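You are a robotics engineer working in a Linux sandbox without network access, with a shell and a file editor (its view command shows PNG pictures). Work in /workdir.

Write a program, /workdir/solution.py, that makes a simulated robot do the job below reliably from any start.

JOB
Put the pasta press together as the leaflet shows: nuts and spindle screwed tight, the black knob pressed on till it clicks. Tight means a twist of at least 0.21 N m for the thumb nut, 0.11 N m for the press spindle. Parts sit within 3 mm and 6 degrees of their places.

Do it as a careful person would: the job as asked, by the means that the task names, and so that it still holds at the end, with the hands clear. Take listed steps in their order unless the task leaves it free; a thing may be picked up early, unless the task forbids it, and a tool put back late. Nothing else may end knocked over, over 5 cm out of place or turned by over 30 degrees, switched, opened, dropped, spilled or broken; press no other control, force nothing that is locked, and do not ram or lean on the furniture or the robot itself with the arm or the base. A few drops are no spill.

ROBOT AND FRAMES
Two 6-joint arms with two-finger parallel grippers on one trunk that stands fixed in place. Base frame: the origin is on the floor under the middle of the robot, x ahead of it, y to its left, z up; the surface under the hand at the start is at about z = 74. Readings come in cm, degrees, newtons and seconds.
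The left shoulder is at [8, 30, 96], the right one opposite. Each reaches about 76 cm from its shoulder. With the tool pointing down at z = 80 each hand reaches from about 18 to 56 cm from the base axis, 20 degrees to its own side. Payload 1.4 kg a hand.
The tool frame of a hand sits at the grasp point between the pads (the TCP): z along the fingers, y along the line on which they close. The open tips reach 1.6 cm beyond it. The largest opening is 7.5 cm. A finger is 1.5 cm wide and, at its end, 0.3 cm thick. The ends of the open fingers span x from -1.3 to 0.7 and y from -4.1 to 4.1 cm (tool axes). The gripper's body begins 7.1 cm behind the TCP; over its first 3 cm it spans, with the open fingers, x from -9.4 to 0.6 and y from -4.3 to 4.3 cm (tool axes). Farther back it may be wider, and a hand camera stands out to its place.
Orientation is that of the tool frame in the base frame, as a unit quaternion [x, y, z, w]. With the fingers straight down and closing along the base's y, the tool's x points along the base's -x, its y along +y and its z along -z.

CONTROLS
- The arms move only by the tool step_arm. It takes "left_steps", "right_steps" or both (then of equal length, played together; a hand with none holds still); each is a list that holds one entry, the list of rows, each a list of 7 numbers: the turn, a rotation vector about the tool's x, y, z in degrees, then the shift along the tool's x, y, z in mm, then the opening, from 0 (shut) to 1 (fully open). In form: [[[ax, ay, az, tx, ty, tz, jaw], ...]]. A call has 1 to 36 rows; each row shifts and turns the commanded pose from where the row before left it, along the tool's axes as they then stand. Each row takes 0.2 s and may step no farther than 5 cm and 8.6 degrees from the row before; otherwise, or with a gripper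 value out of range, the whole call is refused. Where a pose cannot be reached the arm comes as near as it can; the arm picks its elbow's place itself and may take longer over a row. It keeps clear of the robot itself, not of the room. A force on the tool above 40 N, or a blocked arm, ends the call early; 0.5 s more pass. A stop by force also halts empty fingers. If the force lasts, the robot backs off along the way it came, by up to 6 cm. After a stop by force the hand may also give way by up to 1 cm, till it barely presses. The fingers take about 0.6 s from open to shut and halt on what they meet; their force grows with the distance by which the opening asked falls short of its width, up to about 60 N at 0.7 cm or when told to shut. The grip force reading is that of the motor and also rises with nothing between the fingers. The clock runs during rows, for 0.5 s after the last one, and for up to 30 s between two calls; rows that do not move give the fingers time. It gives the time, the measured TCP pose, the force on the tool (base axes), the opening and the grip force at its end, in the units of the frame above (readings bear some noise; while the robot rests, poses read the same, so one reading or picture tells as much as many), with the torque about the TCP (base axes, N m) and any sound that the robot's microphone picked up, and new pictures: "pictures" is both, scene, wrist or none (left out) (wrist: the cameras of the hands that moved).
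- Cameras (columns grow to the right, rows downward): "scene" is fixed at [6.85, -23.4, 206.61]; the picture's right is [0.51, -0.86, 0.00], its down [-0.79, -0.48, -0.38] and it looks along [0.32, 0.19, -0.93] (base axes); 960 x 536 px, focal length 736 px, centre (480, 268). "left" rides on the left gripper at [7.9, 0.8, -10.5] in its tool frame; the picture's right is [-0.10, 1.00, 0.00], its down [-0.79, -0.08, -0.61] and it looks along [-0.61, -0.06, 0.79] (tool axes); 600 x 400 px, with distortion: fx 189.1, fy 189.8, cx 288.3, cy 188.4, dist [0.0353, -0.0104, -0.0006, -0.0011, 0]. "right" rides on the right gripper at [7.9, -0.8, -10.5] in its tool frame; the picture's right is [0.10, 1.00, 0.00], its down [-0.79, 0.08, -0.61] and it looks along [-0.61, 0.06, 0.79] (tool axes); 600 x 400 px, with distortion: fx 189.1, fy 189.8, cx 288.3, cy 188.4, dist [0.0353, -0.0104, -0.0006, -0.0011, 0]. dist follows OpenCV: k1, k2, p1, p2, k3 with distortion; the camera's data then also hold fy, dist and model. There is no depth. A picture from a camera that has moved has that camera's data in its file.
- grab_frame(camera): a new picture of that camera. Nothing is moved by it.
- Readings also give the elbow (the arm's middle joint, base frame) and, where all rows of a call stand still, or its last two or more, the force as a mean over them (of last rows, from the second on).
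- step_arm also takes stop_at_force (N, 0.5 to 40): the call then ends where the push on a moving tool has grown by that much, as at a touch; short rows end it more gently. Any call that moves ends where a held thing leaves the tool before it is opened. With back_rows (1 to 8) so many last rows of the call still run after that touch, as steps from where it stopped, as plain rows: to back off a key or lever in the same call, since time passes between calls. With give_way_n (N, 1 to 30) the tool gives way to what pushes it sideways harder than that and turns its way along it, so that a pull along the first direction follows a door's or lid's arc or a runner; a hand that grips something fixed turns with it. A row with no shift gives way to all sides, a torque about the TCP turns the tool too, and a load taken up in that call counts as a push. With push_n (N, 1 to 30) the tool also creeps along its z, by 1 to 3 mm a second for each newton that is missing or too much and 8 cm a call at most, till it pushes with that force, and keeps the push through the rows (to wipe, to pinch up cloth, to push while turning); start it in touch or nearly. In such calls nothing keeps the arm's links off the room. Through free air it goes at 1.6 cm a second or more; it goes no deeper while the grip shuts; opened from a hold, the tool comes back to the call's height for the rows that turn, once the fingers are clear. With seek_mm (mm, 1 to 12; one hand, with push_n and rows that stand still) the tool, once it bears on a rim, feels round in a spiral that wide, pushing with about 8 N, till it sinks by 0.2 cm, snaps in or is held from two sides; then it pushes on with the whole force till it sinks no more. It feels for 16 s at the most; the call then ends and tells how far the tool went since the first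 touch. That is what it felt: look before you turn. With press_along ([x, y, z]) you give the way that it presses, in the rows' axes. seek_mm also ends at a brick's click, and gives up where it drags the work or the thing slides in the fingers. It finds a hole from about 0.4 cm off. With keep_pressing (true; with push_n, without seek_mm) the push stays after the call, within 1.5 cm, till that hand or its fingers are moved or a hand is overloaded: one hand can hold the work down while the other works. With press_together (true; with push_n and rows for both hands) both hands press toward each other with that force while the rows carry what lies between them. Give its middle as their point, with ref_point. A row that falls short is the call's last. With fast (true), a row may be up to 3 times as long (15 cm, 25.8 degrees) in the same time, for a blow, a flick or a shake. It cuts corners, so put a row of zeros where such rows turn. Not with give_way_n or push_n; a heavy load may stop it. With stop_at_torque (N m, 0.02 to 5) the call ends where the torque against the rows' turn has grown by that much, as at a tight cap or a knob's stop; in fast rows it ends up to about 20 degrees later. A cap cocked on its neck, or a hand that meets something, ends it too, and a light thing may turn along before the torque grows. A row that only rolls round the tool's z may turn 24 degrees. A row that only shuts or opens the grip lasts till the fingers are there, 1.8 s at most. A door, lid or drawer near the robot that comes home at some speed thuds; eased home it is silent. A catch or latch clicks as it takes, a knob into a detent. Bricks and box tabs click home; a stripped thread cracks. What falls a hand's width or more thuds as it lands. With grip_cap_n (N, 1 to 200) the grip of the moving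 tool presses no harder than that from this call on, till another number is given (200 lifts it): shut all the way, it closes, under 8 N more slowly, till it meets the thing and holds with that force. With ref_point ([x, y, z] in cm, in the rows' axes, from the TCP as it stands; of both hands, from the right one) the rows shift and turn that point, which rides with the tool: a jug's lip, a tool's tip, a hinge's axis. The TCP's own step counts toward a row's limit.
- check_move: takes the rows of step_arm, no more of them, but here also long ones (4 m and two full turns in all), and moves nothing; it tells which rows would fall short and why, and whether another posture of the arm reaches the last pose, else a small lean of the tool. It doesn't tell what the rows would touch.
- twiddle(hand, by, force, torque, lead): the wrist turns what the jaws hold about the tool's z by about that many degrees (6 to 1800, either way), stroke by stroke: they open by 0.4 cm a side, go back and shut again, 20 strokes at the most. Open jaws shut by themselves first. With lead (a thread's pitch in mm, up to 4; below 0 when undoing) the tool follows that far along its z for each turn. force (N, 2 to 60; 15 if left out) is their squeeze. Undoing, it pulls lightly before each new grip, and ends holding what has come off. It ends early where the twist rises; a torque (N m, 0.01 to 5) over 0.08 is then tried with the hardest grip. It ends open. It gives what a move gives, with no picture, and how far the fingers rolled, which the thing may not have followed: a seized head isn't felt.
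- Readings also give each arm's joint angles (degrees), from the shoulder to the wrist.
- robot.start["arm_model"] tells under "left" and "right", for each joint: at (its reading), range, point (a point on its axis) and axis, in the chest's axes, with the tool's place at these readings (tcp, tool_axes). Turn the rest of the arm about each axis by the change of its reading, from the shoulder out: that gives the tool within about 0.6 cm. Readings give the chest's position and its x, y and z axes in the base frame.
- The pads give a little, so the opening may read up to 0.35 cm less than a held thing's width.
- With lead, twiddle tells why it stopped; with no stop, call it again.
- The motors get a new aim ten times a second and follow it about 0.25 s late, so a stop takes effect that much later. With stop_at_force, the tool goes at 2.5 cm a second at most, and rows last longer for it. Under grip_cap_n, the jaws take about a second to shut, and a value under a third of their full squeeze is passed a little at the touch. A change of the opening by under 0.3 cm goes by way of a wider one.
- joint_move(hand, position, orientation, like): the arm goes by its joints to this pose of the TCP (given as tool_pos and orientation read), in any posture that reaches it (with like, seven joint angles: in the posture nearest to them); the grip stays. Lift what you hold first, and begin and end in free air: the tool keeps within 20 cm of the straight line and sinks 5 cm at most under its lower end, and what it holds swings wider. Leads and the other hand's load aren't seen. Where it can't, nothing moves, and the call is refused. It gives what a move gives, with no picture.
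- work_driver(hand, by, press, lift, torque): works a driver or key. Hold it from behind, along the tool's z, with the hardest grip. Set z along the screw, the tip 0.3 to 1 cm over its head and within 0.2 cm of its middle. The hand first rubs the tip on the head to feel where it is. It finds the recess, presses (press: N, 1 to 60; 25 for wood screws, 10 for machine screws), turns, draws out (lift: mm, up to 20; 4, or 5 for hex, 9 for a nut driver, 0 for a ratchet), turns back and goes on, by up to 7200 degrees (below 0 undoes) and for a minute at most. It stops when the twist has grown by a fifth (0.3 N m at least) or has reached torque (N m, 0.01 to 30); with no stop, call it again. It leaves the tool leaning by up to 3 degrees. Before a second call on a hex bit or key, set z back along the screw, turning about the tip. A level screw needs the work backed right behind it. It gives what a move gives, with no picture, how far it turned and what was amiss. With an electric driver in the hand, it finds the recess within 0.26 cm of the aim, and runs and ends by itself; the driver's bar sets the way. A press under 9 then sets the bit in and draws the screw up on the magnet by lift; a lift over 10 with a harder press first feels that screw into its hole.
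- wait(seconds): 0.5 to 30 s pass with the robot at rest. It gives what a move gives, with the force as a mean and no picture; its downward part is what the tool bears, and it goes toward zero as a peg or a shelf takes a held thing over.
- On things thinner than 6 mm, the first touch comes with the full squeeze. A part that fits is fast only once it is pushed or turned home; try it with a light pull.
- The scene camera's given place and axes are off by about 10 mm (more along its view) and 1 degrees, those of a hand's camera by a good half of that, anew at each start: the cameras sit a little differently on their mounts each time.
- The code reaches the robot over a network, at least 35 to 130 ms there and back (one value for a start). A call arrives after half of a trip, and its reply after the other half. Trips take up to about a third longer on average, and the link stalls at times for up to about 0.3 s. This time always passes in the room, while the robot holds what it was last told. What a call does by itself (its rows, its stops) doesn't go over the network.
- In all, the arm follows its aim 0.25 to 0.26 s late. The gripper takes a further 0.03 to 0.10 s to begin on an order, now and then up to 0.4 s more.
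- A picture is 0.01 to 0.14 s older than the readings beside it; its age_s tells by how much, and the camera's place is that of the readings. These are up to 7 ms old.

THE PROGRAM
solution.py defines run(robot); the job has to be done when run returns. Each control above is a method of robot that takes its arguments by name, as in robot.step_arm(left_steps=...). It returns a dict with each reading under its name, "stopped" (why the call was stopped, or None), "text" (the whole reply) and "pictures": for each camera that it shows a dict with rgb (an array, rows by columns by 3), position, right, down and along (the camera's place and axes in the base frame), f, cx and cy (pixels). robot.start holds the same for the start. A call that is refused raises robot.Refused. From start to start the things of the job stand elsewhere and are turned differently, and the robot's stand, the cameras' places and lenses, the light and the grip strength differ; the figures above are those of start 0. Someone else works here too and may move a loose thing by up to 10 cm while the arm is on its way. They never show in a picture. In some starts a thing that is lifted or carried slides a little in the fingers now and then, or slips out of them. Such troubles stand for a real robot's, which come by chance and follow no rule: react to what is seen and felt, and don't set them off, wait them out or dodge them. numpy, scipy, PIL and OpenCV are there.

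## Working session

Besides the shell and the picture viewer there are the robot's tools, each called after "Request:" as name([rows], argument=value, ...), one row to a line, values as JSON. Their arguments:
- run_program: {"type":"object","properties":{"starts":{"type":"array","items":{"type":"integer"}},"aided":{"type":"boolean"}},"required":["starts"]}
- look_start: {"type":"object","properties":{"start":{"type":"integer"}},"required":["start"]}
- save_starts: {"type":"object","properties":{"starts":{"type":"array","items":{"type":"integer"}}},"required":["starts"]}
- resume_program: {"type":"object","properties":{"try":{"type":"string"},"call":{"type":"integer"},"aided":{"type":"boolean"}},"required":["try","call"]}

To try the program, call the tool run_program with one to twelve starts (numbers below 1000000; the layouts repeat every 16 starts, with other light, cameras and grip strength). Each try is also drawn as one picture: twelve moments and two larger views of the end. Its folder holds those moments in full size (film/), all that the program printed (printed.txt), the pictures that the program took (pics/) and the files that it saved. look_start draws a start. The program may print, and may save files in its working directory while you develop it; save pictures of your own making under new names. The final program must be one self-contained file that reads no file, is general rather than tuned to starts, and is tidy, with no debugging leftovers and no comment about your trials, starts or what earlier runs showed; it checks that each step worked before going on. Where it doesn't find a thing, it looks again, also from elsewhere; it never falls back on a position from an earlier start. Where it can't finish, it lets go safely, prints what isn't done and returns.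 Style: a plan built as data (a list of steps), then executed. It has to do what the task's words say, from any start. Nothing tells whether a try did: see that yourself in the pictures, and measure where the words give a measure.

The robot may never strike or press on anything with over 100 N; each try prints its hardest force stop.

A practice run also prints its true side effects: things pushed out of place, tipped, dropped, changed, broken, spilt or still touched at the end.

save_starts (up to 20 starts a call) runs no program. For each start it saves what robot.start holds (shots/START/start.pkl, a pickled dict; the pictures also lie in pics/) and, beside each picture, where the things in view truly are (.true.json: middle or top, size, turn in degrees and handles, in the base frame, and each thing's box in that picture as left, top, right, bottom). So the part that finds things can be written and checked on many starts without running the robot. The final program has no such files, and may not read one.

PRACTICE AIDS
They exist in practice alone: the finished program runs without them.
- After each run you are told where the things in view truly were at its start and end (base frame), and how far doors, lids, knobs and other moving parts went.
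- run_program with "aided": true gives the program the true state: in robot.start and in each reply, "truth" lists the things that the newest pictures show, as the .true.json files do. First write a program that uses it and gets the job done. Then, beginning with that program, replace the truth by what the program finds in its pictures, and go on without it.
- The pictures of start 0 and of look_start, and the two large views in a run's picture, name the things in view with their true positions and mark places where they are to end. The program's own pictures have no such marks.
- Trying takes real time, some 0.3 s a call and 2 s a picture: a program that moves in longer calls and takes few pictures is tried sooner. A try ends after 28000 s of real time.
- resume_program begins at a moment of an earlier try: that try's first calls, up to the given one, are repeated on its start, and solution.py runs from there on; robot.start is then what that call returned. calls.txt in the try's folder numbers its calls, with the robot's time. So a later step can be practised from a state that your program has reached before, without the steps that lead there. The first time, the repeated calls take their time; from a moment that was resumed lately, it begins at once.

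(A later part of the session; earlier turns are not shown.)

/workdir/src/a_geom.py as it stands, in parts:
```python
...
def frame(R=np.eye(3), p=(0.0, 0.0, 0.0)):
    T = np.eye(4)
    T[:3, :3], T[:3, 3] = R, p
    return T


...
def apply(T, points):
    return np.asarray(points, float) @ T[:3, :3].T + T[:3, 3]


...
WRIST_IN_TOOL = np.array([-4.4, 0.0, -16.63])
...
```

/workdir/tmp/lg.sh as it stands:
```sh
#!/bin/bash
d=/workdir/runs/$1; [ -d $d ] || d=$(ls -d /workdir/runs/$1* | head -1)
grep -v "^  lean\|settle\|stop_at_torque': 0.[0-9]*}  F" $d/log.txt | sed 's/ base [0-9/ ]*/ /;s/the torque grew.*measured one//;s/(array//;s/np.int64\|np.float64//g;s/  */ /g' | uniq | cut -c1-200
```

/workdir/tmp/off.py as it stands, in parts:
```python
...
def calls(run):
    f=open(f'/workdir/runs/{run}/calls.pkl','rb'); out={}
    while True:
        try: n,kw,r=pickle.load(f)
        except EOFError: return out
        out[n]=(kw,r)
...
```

```bash
cd /workdir; for s in 1 4 13 14; do echo "#### $s"; tmp/lg.sh 036_start$s | sed -n '/== 5/,$p' | grep "DROP\|TROUBLE\|examined\|^==\|stopped" | grep -v "harness" | uniq -c | sed 's/^ *//;s/TROUBLE/T/' | cut -c1-110 | head -42; done
```

```text
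#### 1
1 == 5 set the left nut on its post
1 DROP left nut [-2.06 8.39 22.14]
1  examined False [-1.49 10.13 2.08] [ 0.02 -0.42 -0.91] ((17), (40))
1 T the left nut is nowhere in sight
1  examined False [-1.81 9.71 2.08] [ 0.4 0.13 -0.91] ((23), (47))
1 T the left nut is nowhere in sight
1  examined True [-1.75 7.98 0.92] [ 0.07 -0.76 0.64] ((24), (35))
2 T the right hand has no clear way
1 T the nut is not seen where it was
1  examined True [-0.96 9.35 0.38] [ 0.42 -0.07 0.91] ((15), (28))
1 T the nut is not seen where it was
1  examined True [-1.49 8.07 0.92] [ 0.36 -0.67 0.64] ((24), (36))
1 T the nut is not seen where it was
1  examined False [-1.26 9.04 2.08] [-0.03 -0.42 -0.91] ((17), (43))
1 T the left nut is nowhere in sight
1  examined True [-2.41 8.7 1.94] [ 0.69 -0.64 -0.34] ((25), (48))
1 T the nut is not seen where it was
1  examined True [-1.51 8.07 0.92] [ 0.36 -0.68 0.64] ((28), (41))
1 T the nut is not seen where it was
1  examined False [-1.64 9.86 2.08] [ 0.15 -0.39 -0.91] ((20), (44))
1 T the left nut is nowhere in sight
1  examined True [-1.36 8.65 0.38] [ 0.26 -0.34 0.91] ((16), (26))
1 T no hand has room to take the left nut
1  examined True [-1.24 8.76 0.38] [0.42 0.03 0.91] ((17), (29))
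1 T the nut is not seen where it was
1  examined False [-1.69 9.88 2.08] [ 0.16 -0.39 -0.91] ((17), (42))
1 T the left nut is nowhere in sight
1  examined True [ 1.63 -14.55 2.08] [-0.38 0.18 -0.91] ((19), (19))
1  examined False [-18.24 -8.99 1.48] [0.86 0.5 0. ] ((30), (61))
1 T the left nut lay so that it had to be turned first
1  examined True [-17.95 -6.96 0. ] [0. 0. 1.] ((88), (92))
1 T the nut is not seen where it was
1 DROP left nut [-7.25 -0.37 21.87]
1  examined True [-7.26 -0.46 0. ] [0. 0. 1.] ((63), (75))
1 DROP left nut [-1.82 2.62 21.23]
1  examined True [-13.46 -0.3 1.6 ] [ 0. 0. -1.] ((57), (60))
1 T the nut is not seen where it was
1  examined True [-12.97 29.91 1.48] [-0.02 -1. 0. ] ((49), (61))
1 T the left nut lay so that it had to be turned first
1 == 6 run the left nut down
1 == 7 set the right nut on its post
1 T the right nut is nowhere in sight
#### 4
1 == 5 set the left nut on its post
1 DROP left nut [ 0.5 6.97 21.82]
1  examined True [ 0.3 14.89 0. ] [0. 0. 1.] ((72), (77))
1 DROP left nut [ 1.24 6.92 21.4 ]
1 DROP left nut [ 2.09 -1.42 19.96]
1  examined True [ 7.38 -7.08 1.48] [-0.31 -0.95 0. ] ((46), (66))
1  examined True [-12.95 -18.86 0. ] [0. 0. 1.] ((69), (73))
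1 T the left nut lay so that it had to be turned first
1 == 6 run the left nut down
1 == 7 set the right nut on its post
1 T the right nut is nowhere in sight
1  examined False [1.63 9.36 1.94] [-0.19 -0.92 -0.34] ((25), (53))
1 T the right nut is nowhere in sight
1  examined True [0.52 8.62 1.94] [ 0.86 -0.37 -0.34] ((40), (62))
1 T no hand has room to take the right nut
1  examined True [3.58 8.42 1.6 ] [ 0. 0. -1.] ((21), (34))
1 T the nut is not seen where it was
3 T the right nut is nowhere in sight
1  examined True [0.51 7. 2.16] [ 0.33 0.69 -0.64] ((30), (38))
1  #752 {} stopped in row 8 (left hand): the arm was blocked; the commanded pose is now the measured one F [-3
1 T the left hand was stopped on its way: stopped in row 8 (left hand): the arm was blocked; the commanded pos
1 T the nut is not seen where it was
2 T the right nut is nowhere in sight
1  examined True [1.01 8.85 2.16] [ 0.22 -0.73 -0.64] ((24), (47))
1 T no hand has room to take the right nut
2 T the right nut is nowhere in sight
1  examined True [0.48 6.97 2.16] [ 0.33 0.69 -0.64] ((31), (39))
1 T the nut is not seen where it was
1 T the right nut is nowhere in sight
1  examined True [1.04 9. 1.94] [ 0.02 -0.94 -0.34] ((32), (49))
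1 T the nut is not seen where it was
1  examined True [1.11 8.26 0.92] [-0.07 -0.76 0.64] ((21), (35))
1 T the fingers do not get down to the right nut
1 T the nut is not seen where it was
3 T the right nut is nowhere in sight
#### 13
1 == 5 set the left nut on its post
1 T the nut is not seen where it was
1  #202 {} heard: thud|stopped in row 15 (left hand): the held thing left the tool; the commanded pose is now 
1 T the nut slipped out of the fingers
1  examined True [-13.68 27.78 0. ] [0. 0. 1.] ((65), (70))
1 DROP left nut [-2.47 7.51 22.21]
1  examined True [-2.37 34.77 0. ] [0. 0. 1.] ((65), (76))
1 DROP left nut [-0.32 10.12 22.15]
1  examined True [ 0.17 10.01 0.38] [0.11 0.41 0.91] ((60), (75))
1  #299 {} stopped in row 7 (left hand): the held thing left the tool; the commanded pose is now the measured 
1 T the nut slipped out of the fingers
1  examined True [ 5.63 13.89 1.48] [ 0.59 -0.8 0. ] ((60), (63))
1  examined True [-12.87 24.5 1.48] [-0.03 -1. 0. ] ((48), (59))
1 T the left nut lay so that it had to be turned first
1 == 6 run the left nut down
1 == 7 set the right nut on its post
1 DROP right nut [ 2.55 -8.1 19.62]
1  examined True [ 15.42 -42.4 0. ] [0. 0. 1.] ((73), (78))
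1 DROP right nut [ 4.55 -13.88 20.58]
1  examined True [ 4.58 -13.95 0. ] [0. 0. 1.] ((70), (76))
1 DROP right nut [ 1.02 -8.37 20.58]
1  examined True [ 4. -15.1 1.6] [ 0. -0. -1.] ((60), (61))
1  examined True [-18.01 -29.82 1.48] [ 0.22 -0.98 0. ] ((44), (64))
1 T the right nut lay so that it had to be turned first
18 T the right hand was stopped on its way: a pose was out of reach
#### 14
1 == 5 set the left nut on its post
1 DROP left nut [ 0.23 7.4 20.64]
1  examined True [ 6.79 24.5 1.48] [ 0.99 -0.1 0. ] ((46), (50))
1 T the knob is not seen where it was
1  examined True [-13.48 30.17 1.48] [-0.03 -1. 0. ] ((49), (56))
1 T the left nut lay so that it had to be turned first
1 DROP left nut [-2.19 8.24 19.89]
1  examined True [-16.43 24.99 1.48] [-0.82 0.57 0. ] ((45), (54))
1 DROP left nut [-6.32 12.84 20.5 ]
1  examined True [-6.31 13.18 0. ] [0. 0. 1.] ((72), (73))
1 == 6 run the left nut down
1 == 7 set the right nut on its post
1 DROP right nut [-0.2 -8.36 22.21]
1  examined True [ -0.83 -26.27 1.6 ] [ 0. 0. -1.] ((59), (61))
1  examined True [-13.36 -17.61 1.48] [ 0.37 -0.93 0. ] ((44), (57))
1 T the right nut lay so that it had to be turned first
1 DROP right nut [ -5.06 -11.64 20.88]
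1  examined True [ -4.95 -11.71 0. ] [0. 0. 1.] ((65), (70))
1 DROP right nut [ 0.7 -6.87 20.52]
1  examined True [ -2.72 -26.2 0. ] [0. 0. 1.] ((69), (73))
1 == 8 tighten the right nut
```

```bash
cd /workdir; for s in 7 10; do echo "#### $s"; tmp/lg.sh 036_start$s | sed -n '/== 5/,$p' | grep "DROP\|TROUBLE\|examined\|^==\|stopped\|find\|grip" | grep -v "harness" | uniq -c | sed 's/^ *//;s/TROUBLE/T/' | cut -c1-160 | head -40; done
```

```text
#### 7
1 == 5 set the left nut on its post
1  grip 2.63 left 35 -25.02 -23.94 True [-0.57 0. -0.82] [-0.57 0. -0.82]
1 DROP left nut [ 0.71 8.48 21.79]
1  find nut True [1.76 9.56 1.48] [-0.27 -0.96 0. ] (0.38, [], ((14), (22)))
1  examined True [0.18 8.52 1.94] [ 0.79 -0.5 -0.34] ((25), (47))
1 T no hand has room to take the left nut
2  find nut False [0.18 8.51 1.94] [ 0.79 -0.5 -0.34] (0.38, [], ((14), (22)))
1  grip 2.51 right 30 10.02 44.75 True [-0.5 0. -0.87] [-0.5 0. -0.87]
1 DROP left nut [ 0.26 3.5 21.72]
1  find nut False [ 0.41 3.63 21.95] [-0.01 -0. 1. ] (0.81, [], ((34), (36)))
1  find nut False [0.18 8.51 1.94] [ 0.79 -0.51 -0.34] (0.38, [], ((14), (22)))
1  find nut True [1.86 8.79 1.48] [-0.66 -0.75 0. ] (0.42, [], ((13), (21)))
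1  find nut False [0.18 8.51 1.94] [ 0.79 -0.51 -0.34] (0.38, [], ((14), (22)))
1  examined False [0.58 8.34 1.94] [ 0.92 -0.18 -0.34] ((24), (51))
1 T the left nut is nowhere in sight
1  find nut True [1.01 9.46 1.48] [ 0.36 -0.93 0. ] (0.37, [], ((15), (23)))
2  find nut False [0.18 8.51 1.94] [ 0.79 -0.51 -0.34] (0.38, [], ((14), (22)))
1  examined True [-0.09 7.97 1.48] [ 0.95 -0.31 0. ] ((24), (38))
1 T no hand has room to take the left nut
1  find nut True [1.52 9.46 1.48] [-0.09 -1. 0. ] (0.39, [0.36], ((16), (22)))
2  find nut False [0.18 8.51 1.94] [ 0.79 -0.51 -0.34] (0.38, [], ((14), (22)))
1  examined True [0.65 7.85 0.92] [-0.17 -0.75 0.64] ((26), (36))
1  grip 25.42 left -80 -265.82 -269.13 False [ 0.51 -0.32 -0.8 ] [-0.17 0. -0.98]
1 T the nut is not seen where it was
1  find nut False [0.65 7.85 0.92] [-0.17 -0.75 0.64] (0.39, [0.36], ((16), (22)))
1  find nut False [0.18 8.51 1.94] [ 0.79 -0.51 -0.34] (0.38, [], ((14), (22)))
1  find nut True [1.79 8.83 1.48] [-0.63 -0.78 0. ] (0.35, [], ((12), (21)))
1  find nut True [1.89 8.97 1.48] [-0.67 -0.74 0. ] (0.36, [], ((10), (10)))
1  examined True [0.64 7.84 0.92] [-0.17 -0.75 0.64] ((27), (29))
1  examined True [0.31 8.04 0.92] [-0.35 -0.68 0.64] ((16), (16))
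1  grip 19.26 left -70 86.99 -269.2 False [ 0.39 -0.44 -0.81] [-0.34 0. -0.94]
1 T the nut is not seen where it was
1  find nut True [2.35 9.45 1.48] [-0.61 -0.79 0. ] (0.5, [], ((13), (21)))
1  examined False [1.18 9.18 1.94] [ 0.84 -0.43 -0.34] ((3), (45))
1 T the left nut is nowhere in sight
1  find nut False [1.18 9.18 1.94] [ 0.84 -0.43 -0.34] (0.5, [], ((13), (21)))
1  find nut True [2.27 9.45 1.48] [-0.65 -0.76 0. ] (0.49, [], ((14), (21)))
1  examined True [0.3 8.08 0.92] [-0.35 -0.68 0.64] ((17), (17))
1  grip 24.61 left -75 82.94 -269.23 False [ 0.45 -0.38 -0.81] [-0.26 0. -0.97]
1 T the nut is not seen where it was
#### 10
1 == 5 set the left nut on its post
1  grip 2.66 left 35 -20.01 -23.66 True [-0.57 -0. -0.82] [-0.57 0. -0.82]
1 DROP left nut [ 3.01 7.75 20.94]
1  find nut True [ 2.29 20.52 1.6 ] [ 0. -0. -1.] (0.86, [], ((28), (28)))
1  examined True [ 2.13 20.52 0. ] [0. 0. 1.] ((69), (72))
1  grip 2.64 left 35 -15.0 -33.71 True [-0.57 0. -0.82] [-0.57 0. -0.82]
1 DROP left nut [-0.7 8.6 21.1]
1  find nut True [0.05 9.59 1.48] [-0.13 -0.99 0. ] (0.4, [], ((13), (21)))
1  examined True [-0.52 7.96 0.92] [ 0.09 -0.76 0.64] ((25), (36))
1  grip 27.35 left 100 -70.34 69.96 False [-0.76 0.26 -0.6 ] [-0.17 0. -0.98]
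1  #219 {} stopped in row 32 (left hand): the force on the tool passed its limit at 41 N (the readings are from after the stop); the commanded pose is now the m
1 T the fingers do not get down to the left nut
1  grip 25.41 right -70 -242.27 -248.24 False [ 0.38 -0.38 -0.84] [-0.34 0. -0.94]
1 T the right hand has no clear way
1  grip 32.81 right -70 -242.27 -248.24 False [ 0.38 -0.38 -0.84] [-0.34 0. -0.94]
1 T the right hand has no clear way
1  grip 37.07 left 100 -72.86 69.88 False [-0.76 0.2 -0.62] [-0.17 0. -0.98]
1  #227 {} stopped in row 12 (left hand): the force on the tool passed its limit at 40 N (the readings are from after the stop); the commanded pose is now the m
1  #229 {} stopped in row 24 (left hand): the force on the tool passed its limit at 40 N (the readings are from after the stop); the commanded pose is now the m
1 T the fingers do not get down to the left nut
1 T no hand has room to take the left nut
1  find nut True [-1.76 8.83 1.48] [0.47 0.88 0. ] (0.41, [], ((11), (11)))
1  examined False [-1.31 9.2 2.08] [-0.09 0.41 -0.91] ((18), (41))
1 T the left nut is nowhere in sight
1  find nut True [-1.19 8.79 1.48] [-0.06 1. 0. ] (0.42, [0.37, 0.34], ((13), (13)))
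1  examined True [-2.21 8.68 1.94] [ 0.75 -0.57 -0.34] ((28), (54))
1 T no hand has room to take the left nut
1  find nut True [-1.01 7.31 1.48] [-0.15 0.99 0. ] (0.39, [], ((15), (27)))
1  examined True [-1.82 8.55 1.94] [ 0.92 -0.19 -0.34] ((24), (45))
1 T no hand has room to take the left nut
1  find nut True [-1.02 7.48 1.48] [-0.18 0.98 0. ] (0.42, [0.36], ((16), (28)))
1  examined True [-1.47 8.03 0.92] [ 0.07 -0.76 0.64] ((26), (39))
1  grip 16.36 left 100 -91.51 69.89 False [-0.76 -0.13 -0.63] [-0.17 0. -0.98]
1 T the nut is not seen where it was
1  find nut True [-0.21 9.4 1.48] [-0.68 -0.73 0. ] (0.45, [0.32], ((12), (20)))
1  examined True [0.46 8.3 2.08] [-0.16 -0.39 -0.91] ((25), (43))
1  grip 18.44 left -135 -27.86 89.86 False [-0.67 -0.42 -0.61] [ 0.57 0. -0.82]
1 T the nut is not seen where it was
1  find nut True [-1.22 7.33 1.48] [0.05 1. 0. ] (0.3, [], ((15), (25)))
1  examined False [-1.48 7.94 2.08] [ 0.37 0.2 -0.91] ((22), (47))
```

```bash
cd /workdir; export OMP_NUM_THREADS=1; cat tmp/jj.py; tmp/lg.sh 036_start10 | grep -B6 -A4 "#219" | cut -c1-170; python tmp/jj.py 036_start10 212 222 | cut -c1-220;  tmp/lg.sh 036_start13 | grep -B8 -A3 -m1 "out of reach" | cut -c1-250; tmp/lg.sh 036_start4 | grep -B3 "#752" | cut -c1-170; python tmp/jj.py 036_start4 749 753 | cut -c1-220
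```

```text
import sys,pickle,numpy as np
np.set_printoptions(precision=2,suppress=True,linewidth=200)
run=sys.argv[1]; a,b=int(sys.argv[2]),int(sys.argv[3])
f=open(f'/workdir/runs/{run}/calls.pkl','rb')
while True:
    try: n,kw,r=pickle.load(f)
    except EOFError: break
    if not a<=n<=b: continue
    for h in('left','right'):
        if h+'_steps' in kw:
            rows=np.array(kw[h+'_steps'][0])
            print(n,h[0],r[h+'_tool_pos'],r[h+'_joint angles'],'F',r[h+'_contact_force'],'op',r[h+'_opening'],len(rows),rows[:,:6].sum(0))
 #208 look nut [-0.52 7.96 0.92] [ 5. -43.6] 25/36 true [-0.7 8.8 1.4] 0 -14.0
 grip 27.35 left 100 -70.34 69.96 False [-0.76 0.26 -0.6 ] [-0.17 0. -0.98]
 #212 look nut [-0.46 7.94 0.92] [ 5.3 -43.6] 23/38 true [-0.7 8.8 1.4] 0 -14.0
 #214 look nut [-0.46 7.92 0.92] [ 5.8 -43.5] 25/38 true [-0.7 8.8 1.4] 0 -14.0
 #216 look nut [-0.57 7.93 0.92] [ 5.9 -43.5] 18/41 true [-0.7 8.8 1.4] 0 -14.0
 #218 look nut [-0.62 7.92 0.92] [ 5.6 -43.5] 23/41 true [-0.7 8.8 1.4] 0 -14.0
 #219 {} stopped in row 32 (left hand): the force on the tool passed its limit at 41 N (the readings are from after the stop); the commanded pose is now the measured one 
 pick error [ -2.58 -7.14 1.1 -44.83 27.57 -14.66]
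TROUBLE the fingers do not get down to the left nut
 grip 25.41 right -70 -242.27 -248.24 False [ 0.38 -0.38 -0.84] [-0.34 0. -0.94]
TROUBLE the right hand has no clear way
212 l [49.66, 2.81, 80.68] [27.0, 37.8, 0.0, 109.3, -13.4, 65.2, -39.7] F [0.6, -0.6, 0.2] op 5.02 1 [0. 0. 0. 0. 0. 0.]
213 l [50.07, 2.54, 80.26] [27.0, 39.1, 0.0, 109.7, -16.6, 65.3, -38.8] F [-4.0, 2.6, 6.4] op 5.02 6 [-0.47  0.25 -0.34 14.5  -6.   13.4 ]
214 l [50.1, 2.52, 80.27] [27.0, 39.1, 0.0, 109.7, -16.8, 65.2, -38.8] F [-3.7, 4.4, 6.7] op 5.02 1 [0. 0. 0. 0. 0. 0.]
215 l [51.48, 1.91, 80.09] [26.5, 41.7, 0.0, 110.0, -24.9, 64.1, -37.5] F [-9.2, 9.7, 16.9] op 5.02 12 [-0.64  0.2  -0.23 21.8  -7.6  19.7 ]
216 l [51.48, 1.9, 80.08] [26.5, 41.8, 0.0, 110.0, -24.9, 64.1, -37.5] F [-9.3, 10.3, 16.9] op 5.02 1 [0. 0. 0. 0. 0. 0.]
217 l [51.51, 1.84, 80.09] [26.8, 41.7, 0.0, 109.8, -24.6, 64.8, -37.9] F [-11.5, 13.3, 18.0] op 5.02 33 [-0.44 -0.22  0.14 -2.3   1.1  -0.7 ]
218 l [51.51, 1.84, 80.09] [26.8, 41.7, 0.0, 109.8, -24.6, 64.8, -37.9] F [-12.3, 11.9, 17.7] op 5.02 1 [0. 0. 0. 0. 0. 0.]
219 l [51.46, 1.65, 80.25] [26.6, 41.7, 0.0, 110.0, -25.4, 63.7, -37.2] F [-0.5, -0.1, 0.6] op 5.02 32 [  3.09   5.88  -1.44  39.6  -28.3   12.7 ]
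220 l [48.35, 5.75, 83.45] [23.6, 29.4, 0.0, 121.1, -22.0, 62.4, -39.6] F [0.6, -0.6, -0.9] op 5.02 9 [  0.08  -0.2    0.06 -10.7   -1.1  -65.4 ]
221 l [35.41, 27.1, 95.97] [6.9, 5.2, 0.0, 102.9, 61.6, 94.0, 6.4] F [-1.5, -1.1, -0.7] op 5.02 15 [ -28.67   46.98  -67.81  136.5   112.5  -231.4 ]
222 l [49.01, 6.32, 82.08] [21.9, 34.1, 0.0, 108.5, -2.1, 59.2, -43.5] F [-1.7, 0.4, 1.5] op 5.02 15 [  30.64  -35.68   70.73 -139.5  -103.    235.5 ]
 #614 look nut [-17.93 -29.93 1.64] [ 10.1 -56. ] 0/0 true [-17.7 -30.5 -0.6] 90 -170.0
 merits [0.33 0.91 0.92 0.31 0.25 0.23 0.21 0.27 0.51 0.54 0.56 0.46 0.31 0.29 0.26 0.27 0.26 0.35 0.89 0.47]
 #616 look nut [-17.75 -29.73 1.48] [ 10.2 -56.4] 0/0 true [-17.7 -30.5 -0.6] 90 -170.0
 merits [0.62 1.53 1.61 0.78 0.58 0.43 0.63 0.67 0.87 1.06 1.1 0.89 0.68 0.53 0.49 0.63 0.61 0.65 1.52 0.73]
 examined True [-18.01 -29.82 1.48] [ 0.22 -0.98 0. ] ((44), (64))
 #616 look nut [-18.01 -29.82 1.48] [ 12.7 -55.9] 44/64 true [-17.7 -30.5 -0.6] 90 -170.0
TROUBLE the right nut lay so that it had to be turned first
 grip 3.54 right 60 -77.17 19.56 True [ 0.5 0. -0.87] [-0.87 0. -0.5 ]
 #618 {} right hand out of reach, approached as far as the arm can: row 3 (row 3: the arm would meet the robot's body; short by 0.1 cm and 5.0 degrees) F [-0.8, 0.1, 0.8] M [0.03, 0.0, 0.01] op 5.03
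TROUBLE the right hand was stopped on its way: a pose was out of reach
 grip 4.1 right 60 -77.17 19.56 True [ 0.5 0. -0.87] [-0.87 0. -0.5 ]
 #619 {} right hand out of reach, approached as far as the arm can: row 1 (row 1: the arm would meet the robot's body; short by 0.3 cm and 7.0 degrees) F [-0.7, 0.7, -0.4] M [0.01, -0.05, 0.03] op 5.0
 examined True [0.51 7. 2.16] [ 0.33 0.69 -0.64] ((30), (38))
 #750 look nut [0.51 7. 2.16] [18.8 39.7] 30/38 true [1.2 8.4 1.4] 180 -69.0
 grip 15.69 left -85 -94.95 -109.51 False [-0.7 0.38 -0.6 ] [-0.09 0. -1. ]
 #752 {} stopped in row 8 (left hand): the arm was blocked; the commanded pose is now the measured one F [-3.4, 0.1, -0.1] M [0.01, 0.0, -0.02] op 5.05
749 l [59.0, 3.16, 79.52] [21.0, 73.2, 0.0, 34.4, 47.7, 59.2, -41.4] F [-2.7, 0.7, 0.1] op 0.17 20 [ 43.02 -14.17  96.44 -70.1  -51.6   23.8 ]
750 l [58.98, 3.12, 79.54] [21.1, 73.1, 0.0, 34.5, 47.7, 59.2, -41.4] F [1.1, -0.9, 0.5] op 0.17 1 [0. 0. 0. 0. 0. 0.]
751 l [59.71, 5.48, 81.16] [18.5, 71.8, 0.0, 33.3, 51.2, 58.0, -44.6] F [-1.1, -0.5, -1.1] op 5.05 4 [  0.06  -0.2    0.29   3.1   12.5  -32.4 ]
752 l [49.93, 6.75, 79.38] [19.6, 42.7, 0.0, 97.0, 14.2, 51.2, -72.0] F [-3.4, 0.1, -0.1] op 5.05 8 [  0.21  -8.88  32.41   3.8  -72.   -11.9 ]
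753 l [51.99, 4.5, 83.45] [19.8, 42.7, 0.0, 88.8, 25.7, 75.2, 104.8] F [-3.6, 1.0, 0.4] op 5.05 32 [ -16.97   -1.59 -178.99   12.5  -124.9   -10.5 ]
```

```bash
cd /workdir; export OMP_NUM_THREADS=1; python tmp/jj.py 036_start13 615 621 | cut -c1-220; cat > tmp/body.py <<'E'
exec(open('/workdir/tmp/off.py').read())
seen=set()
for d in sorted(glob.glob('/workdir/runs/0[23]*')):
    run=os.path.basename(d)
    try: C=calls(run)
    except Exception: continue
    for n,(kw,r) in C.items():
        if "robot's body" in r['text'] or "meet" in r['text']:
            h='left' if 'left hand out' in r['text'] else 'right'
            T=frame(Rotation.from_quat(r[h+'_orientation']).as_matrix(),r[h+'_tool_pos'])
            key=(run,tuple(T[:3,3].round(-0)//3))
            if key in seen: continue
            seen.add(key)
            print(run,n,h,'tcp',T[:3,3],'wrist',apply(T,WRIST_IN_TOOL),'cam',apply(T,[7.9,0,-10.5]),'elbow',r[h+'_elbow'],r[h+'_joint angles'],r['text'].split('as the arm can:')[1].split('\n')[0][:110])
E
python tmp/body.py; grep -n "WRIST_IN_TOOL\|JOINT_RANGE" src/a_geom.py
```

```text
615 r [29.23, -25.45, 79.23] [-4.4, -2.7, 0.0, 166.3, -15.5, 58.1, -41.6] F [1.4, 0.5, -2.0] op 0.14 13 [ -4.76 -59.58 -18.99 -18.3   10.2   23.2 ]
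616 r [29.31, -25.45, 79.33] [-4.3, -2.9, 0.0, 166.3, -15.5, 58.1, -41.6] F [1.7, 0.1, 0.0] op 0.14 1 [0. 0. 0. 0. 0. 0.]
617 r [28.9, -24.87, 80.05] [-2.9, -6.8, 0.0, 167.1, -13.6, 58.5, -40.1] F [1.5, -0.2, -2.3] op 5.03 2 [ 0.36  0.41  0.12 -3.3   7.9  -5.  ]
618 r [28.56, -25.07, 79.67] [-4.2, -3.9, 0.0, 163.1, -7.8, 59.2, -31.6] F [-0.8, 0.1, 0.8] op 5.03 25 [ 10.49  34.55 129.91 -71.    29.3  -57.2 ]
619 r [28.57, -25.07, 79.67] [-4.2, -3.9, 0.0, 163.1, -7.8, 59.2, -31.6] F [-0.7, 0.7, -0.4] op 5.03 24 [ 11.58  29.73 119.23 -78.3   56.1  -63.1 ]
620 r [28.58, -25.08, 79.67] [-4.2, -3.9, 0.0, 163.1, -7.8, 59.2, -31.6] F [-0.8, 0.5, 0.1] op 5.03 22 [ 26.87  19.87 113.15 -76.8   22.4  -26.4 ]
621 r [28.59, -25.08, 79.68] [-4.2, -3.9, 0.0, 163.1, -7.7, 59.2, -31.6] F [-0.9, 0.2, 1.2] op 5.03 22 [ 30.12  17.15 111.83 -76.    22.   -21.3 ]
021_start5 371 right tcp [49.73 -9.82 92.83] wrist [ 44.61  -6.34 108.88] cam [39.72 -2.25 96.71] elbow [21.4, -20.51, 116.9] [31.5, 37.6, 0.0, 68.3, 58.6, 122.8, 64.8]  row 3 (row 3: the arm would meet the other arm; short by 0.1 cm and 4.0 degrees)
032_start1 804 left tcp [29.17 -8.83 83.27] wrist [16.61 -8.72 95.02] cam [30.27 -8.04 96.34] elbow [10.79, 12.5, 116.92] [74.7, 37.7, 0.0, 101.5, 29.8, 120.5, -104.8]  row 31 (row 31: the arm would meet the robot's body; short by 1.9 cm and 6.0 degrees)
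036_start13 618 right tcp [ 28.56 -25.07  79.67] wrist [ 24.   -31.29  95.05] cam [ 18.73 -33.31  82.52] elbow [6.19, -30.0, 122.28] [-4.2, -3.9, 0.0, 163.1, -7.8, 59.2, -31.6]  row 3 (row 3: the arm would meet the robot's body; short by 0.1 cm and 5.0 degrees)
036_start13 625 right tcp [ 28.74 -25.23  82.42] wrist [ 24.32 -31.35  97.88] cam [ 18.78 -33.25  85.45] elbow [2.7, -29.8, 121.91] [-4.1, -11.7, 0.0, 159.2, 4.3, 59.9, -30.3]  row 2 (row 2: the arm would meet the robot's body; short by 0.4 cm and 5.0 degrees)
81:WRIST_IN_TOOL = np.array([-4.4, 0.0, -16.63])
82:JOINT_RANGE = np.array([[-148, 173], [-88, 118], [2, 175], [-88, 88], [2, 178], [-118, 118]], float)
102:    return frame(R, centre - R @ WRIST_IN_TOOL), points, axes
108:    centre = apply(T, WRIST_IN_TOOL) - arm_root(hand)
```

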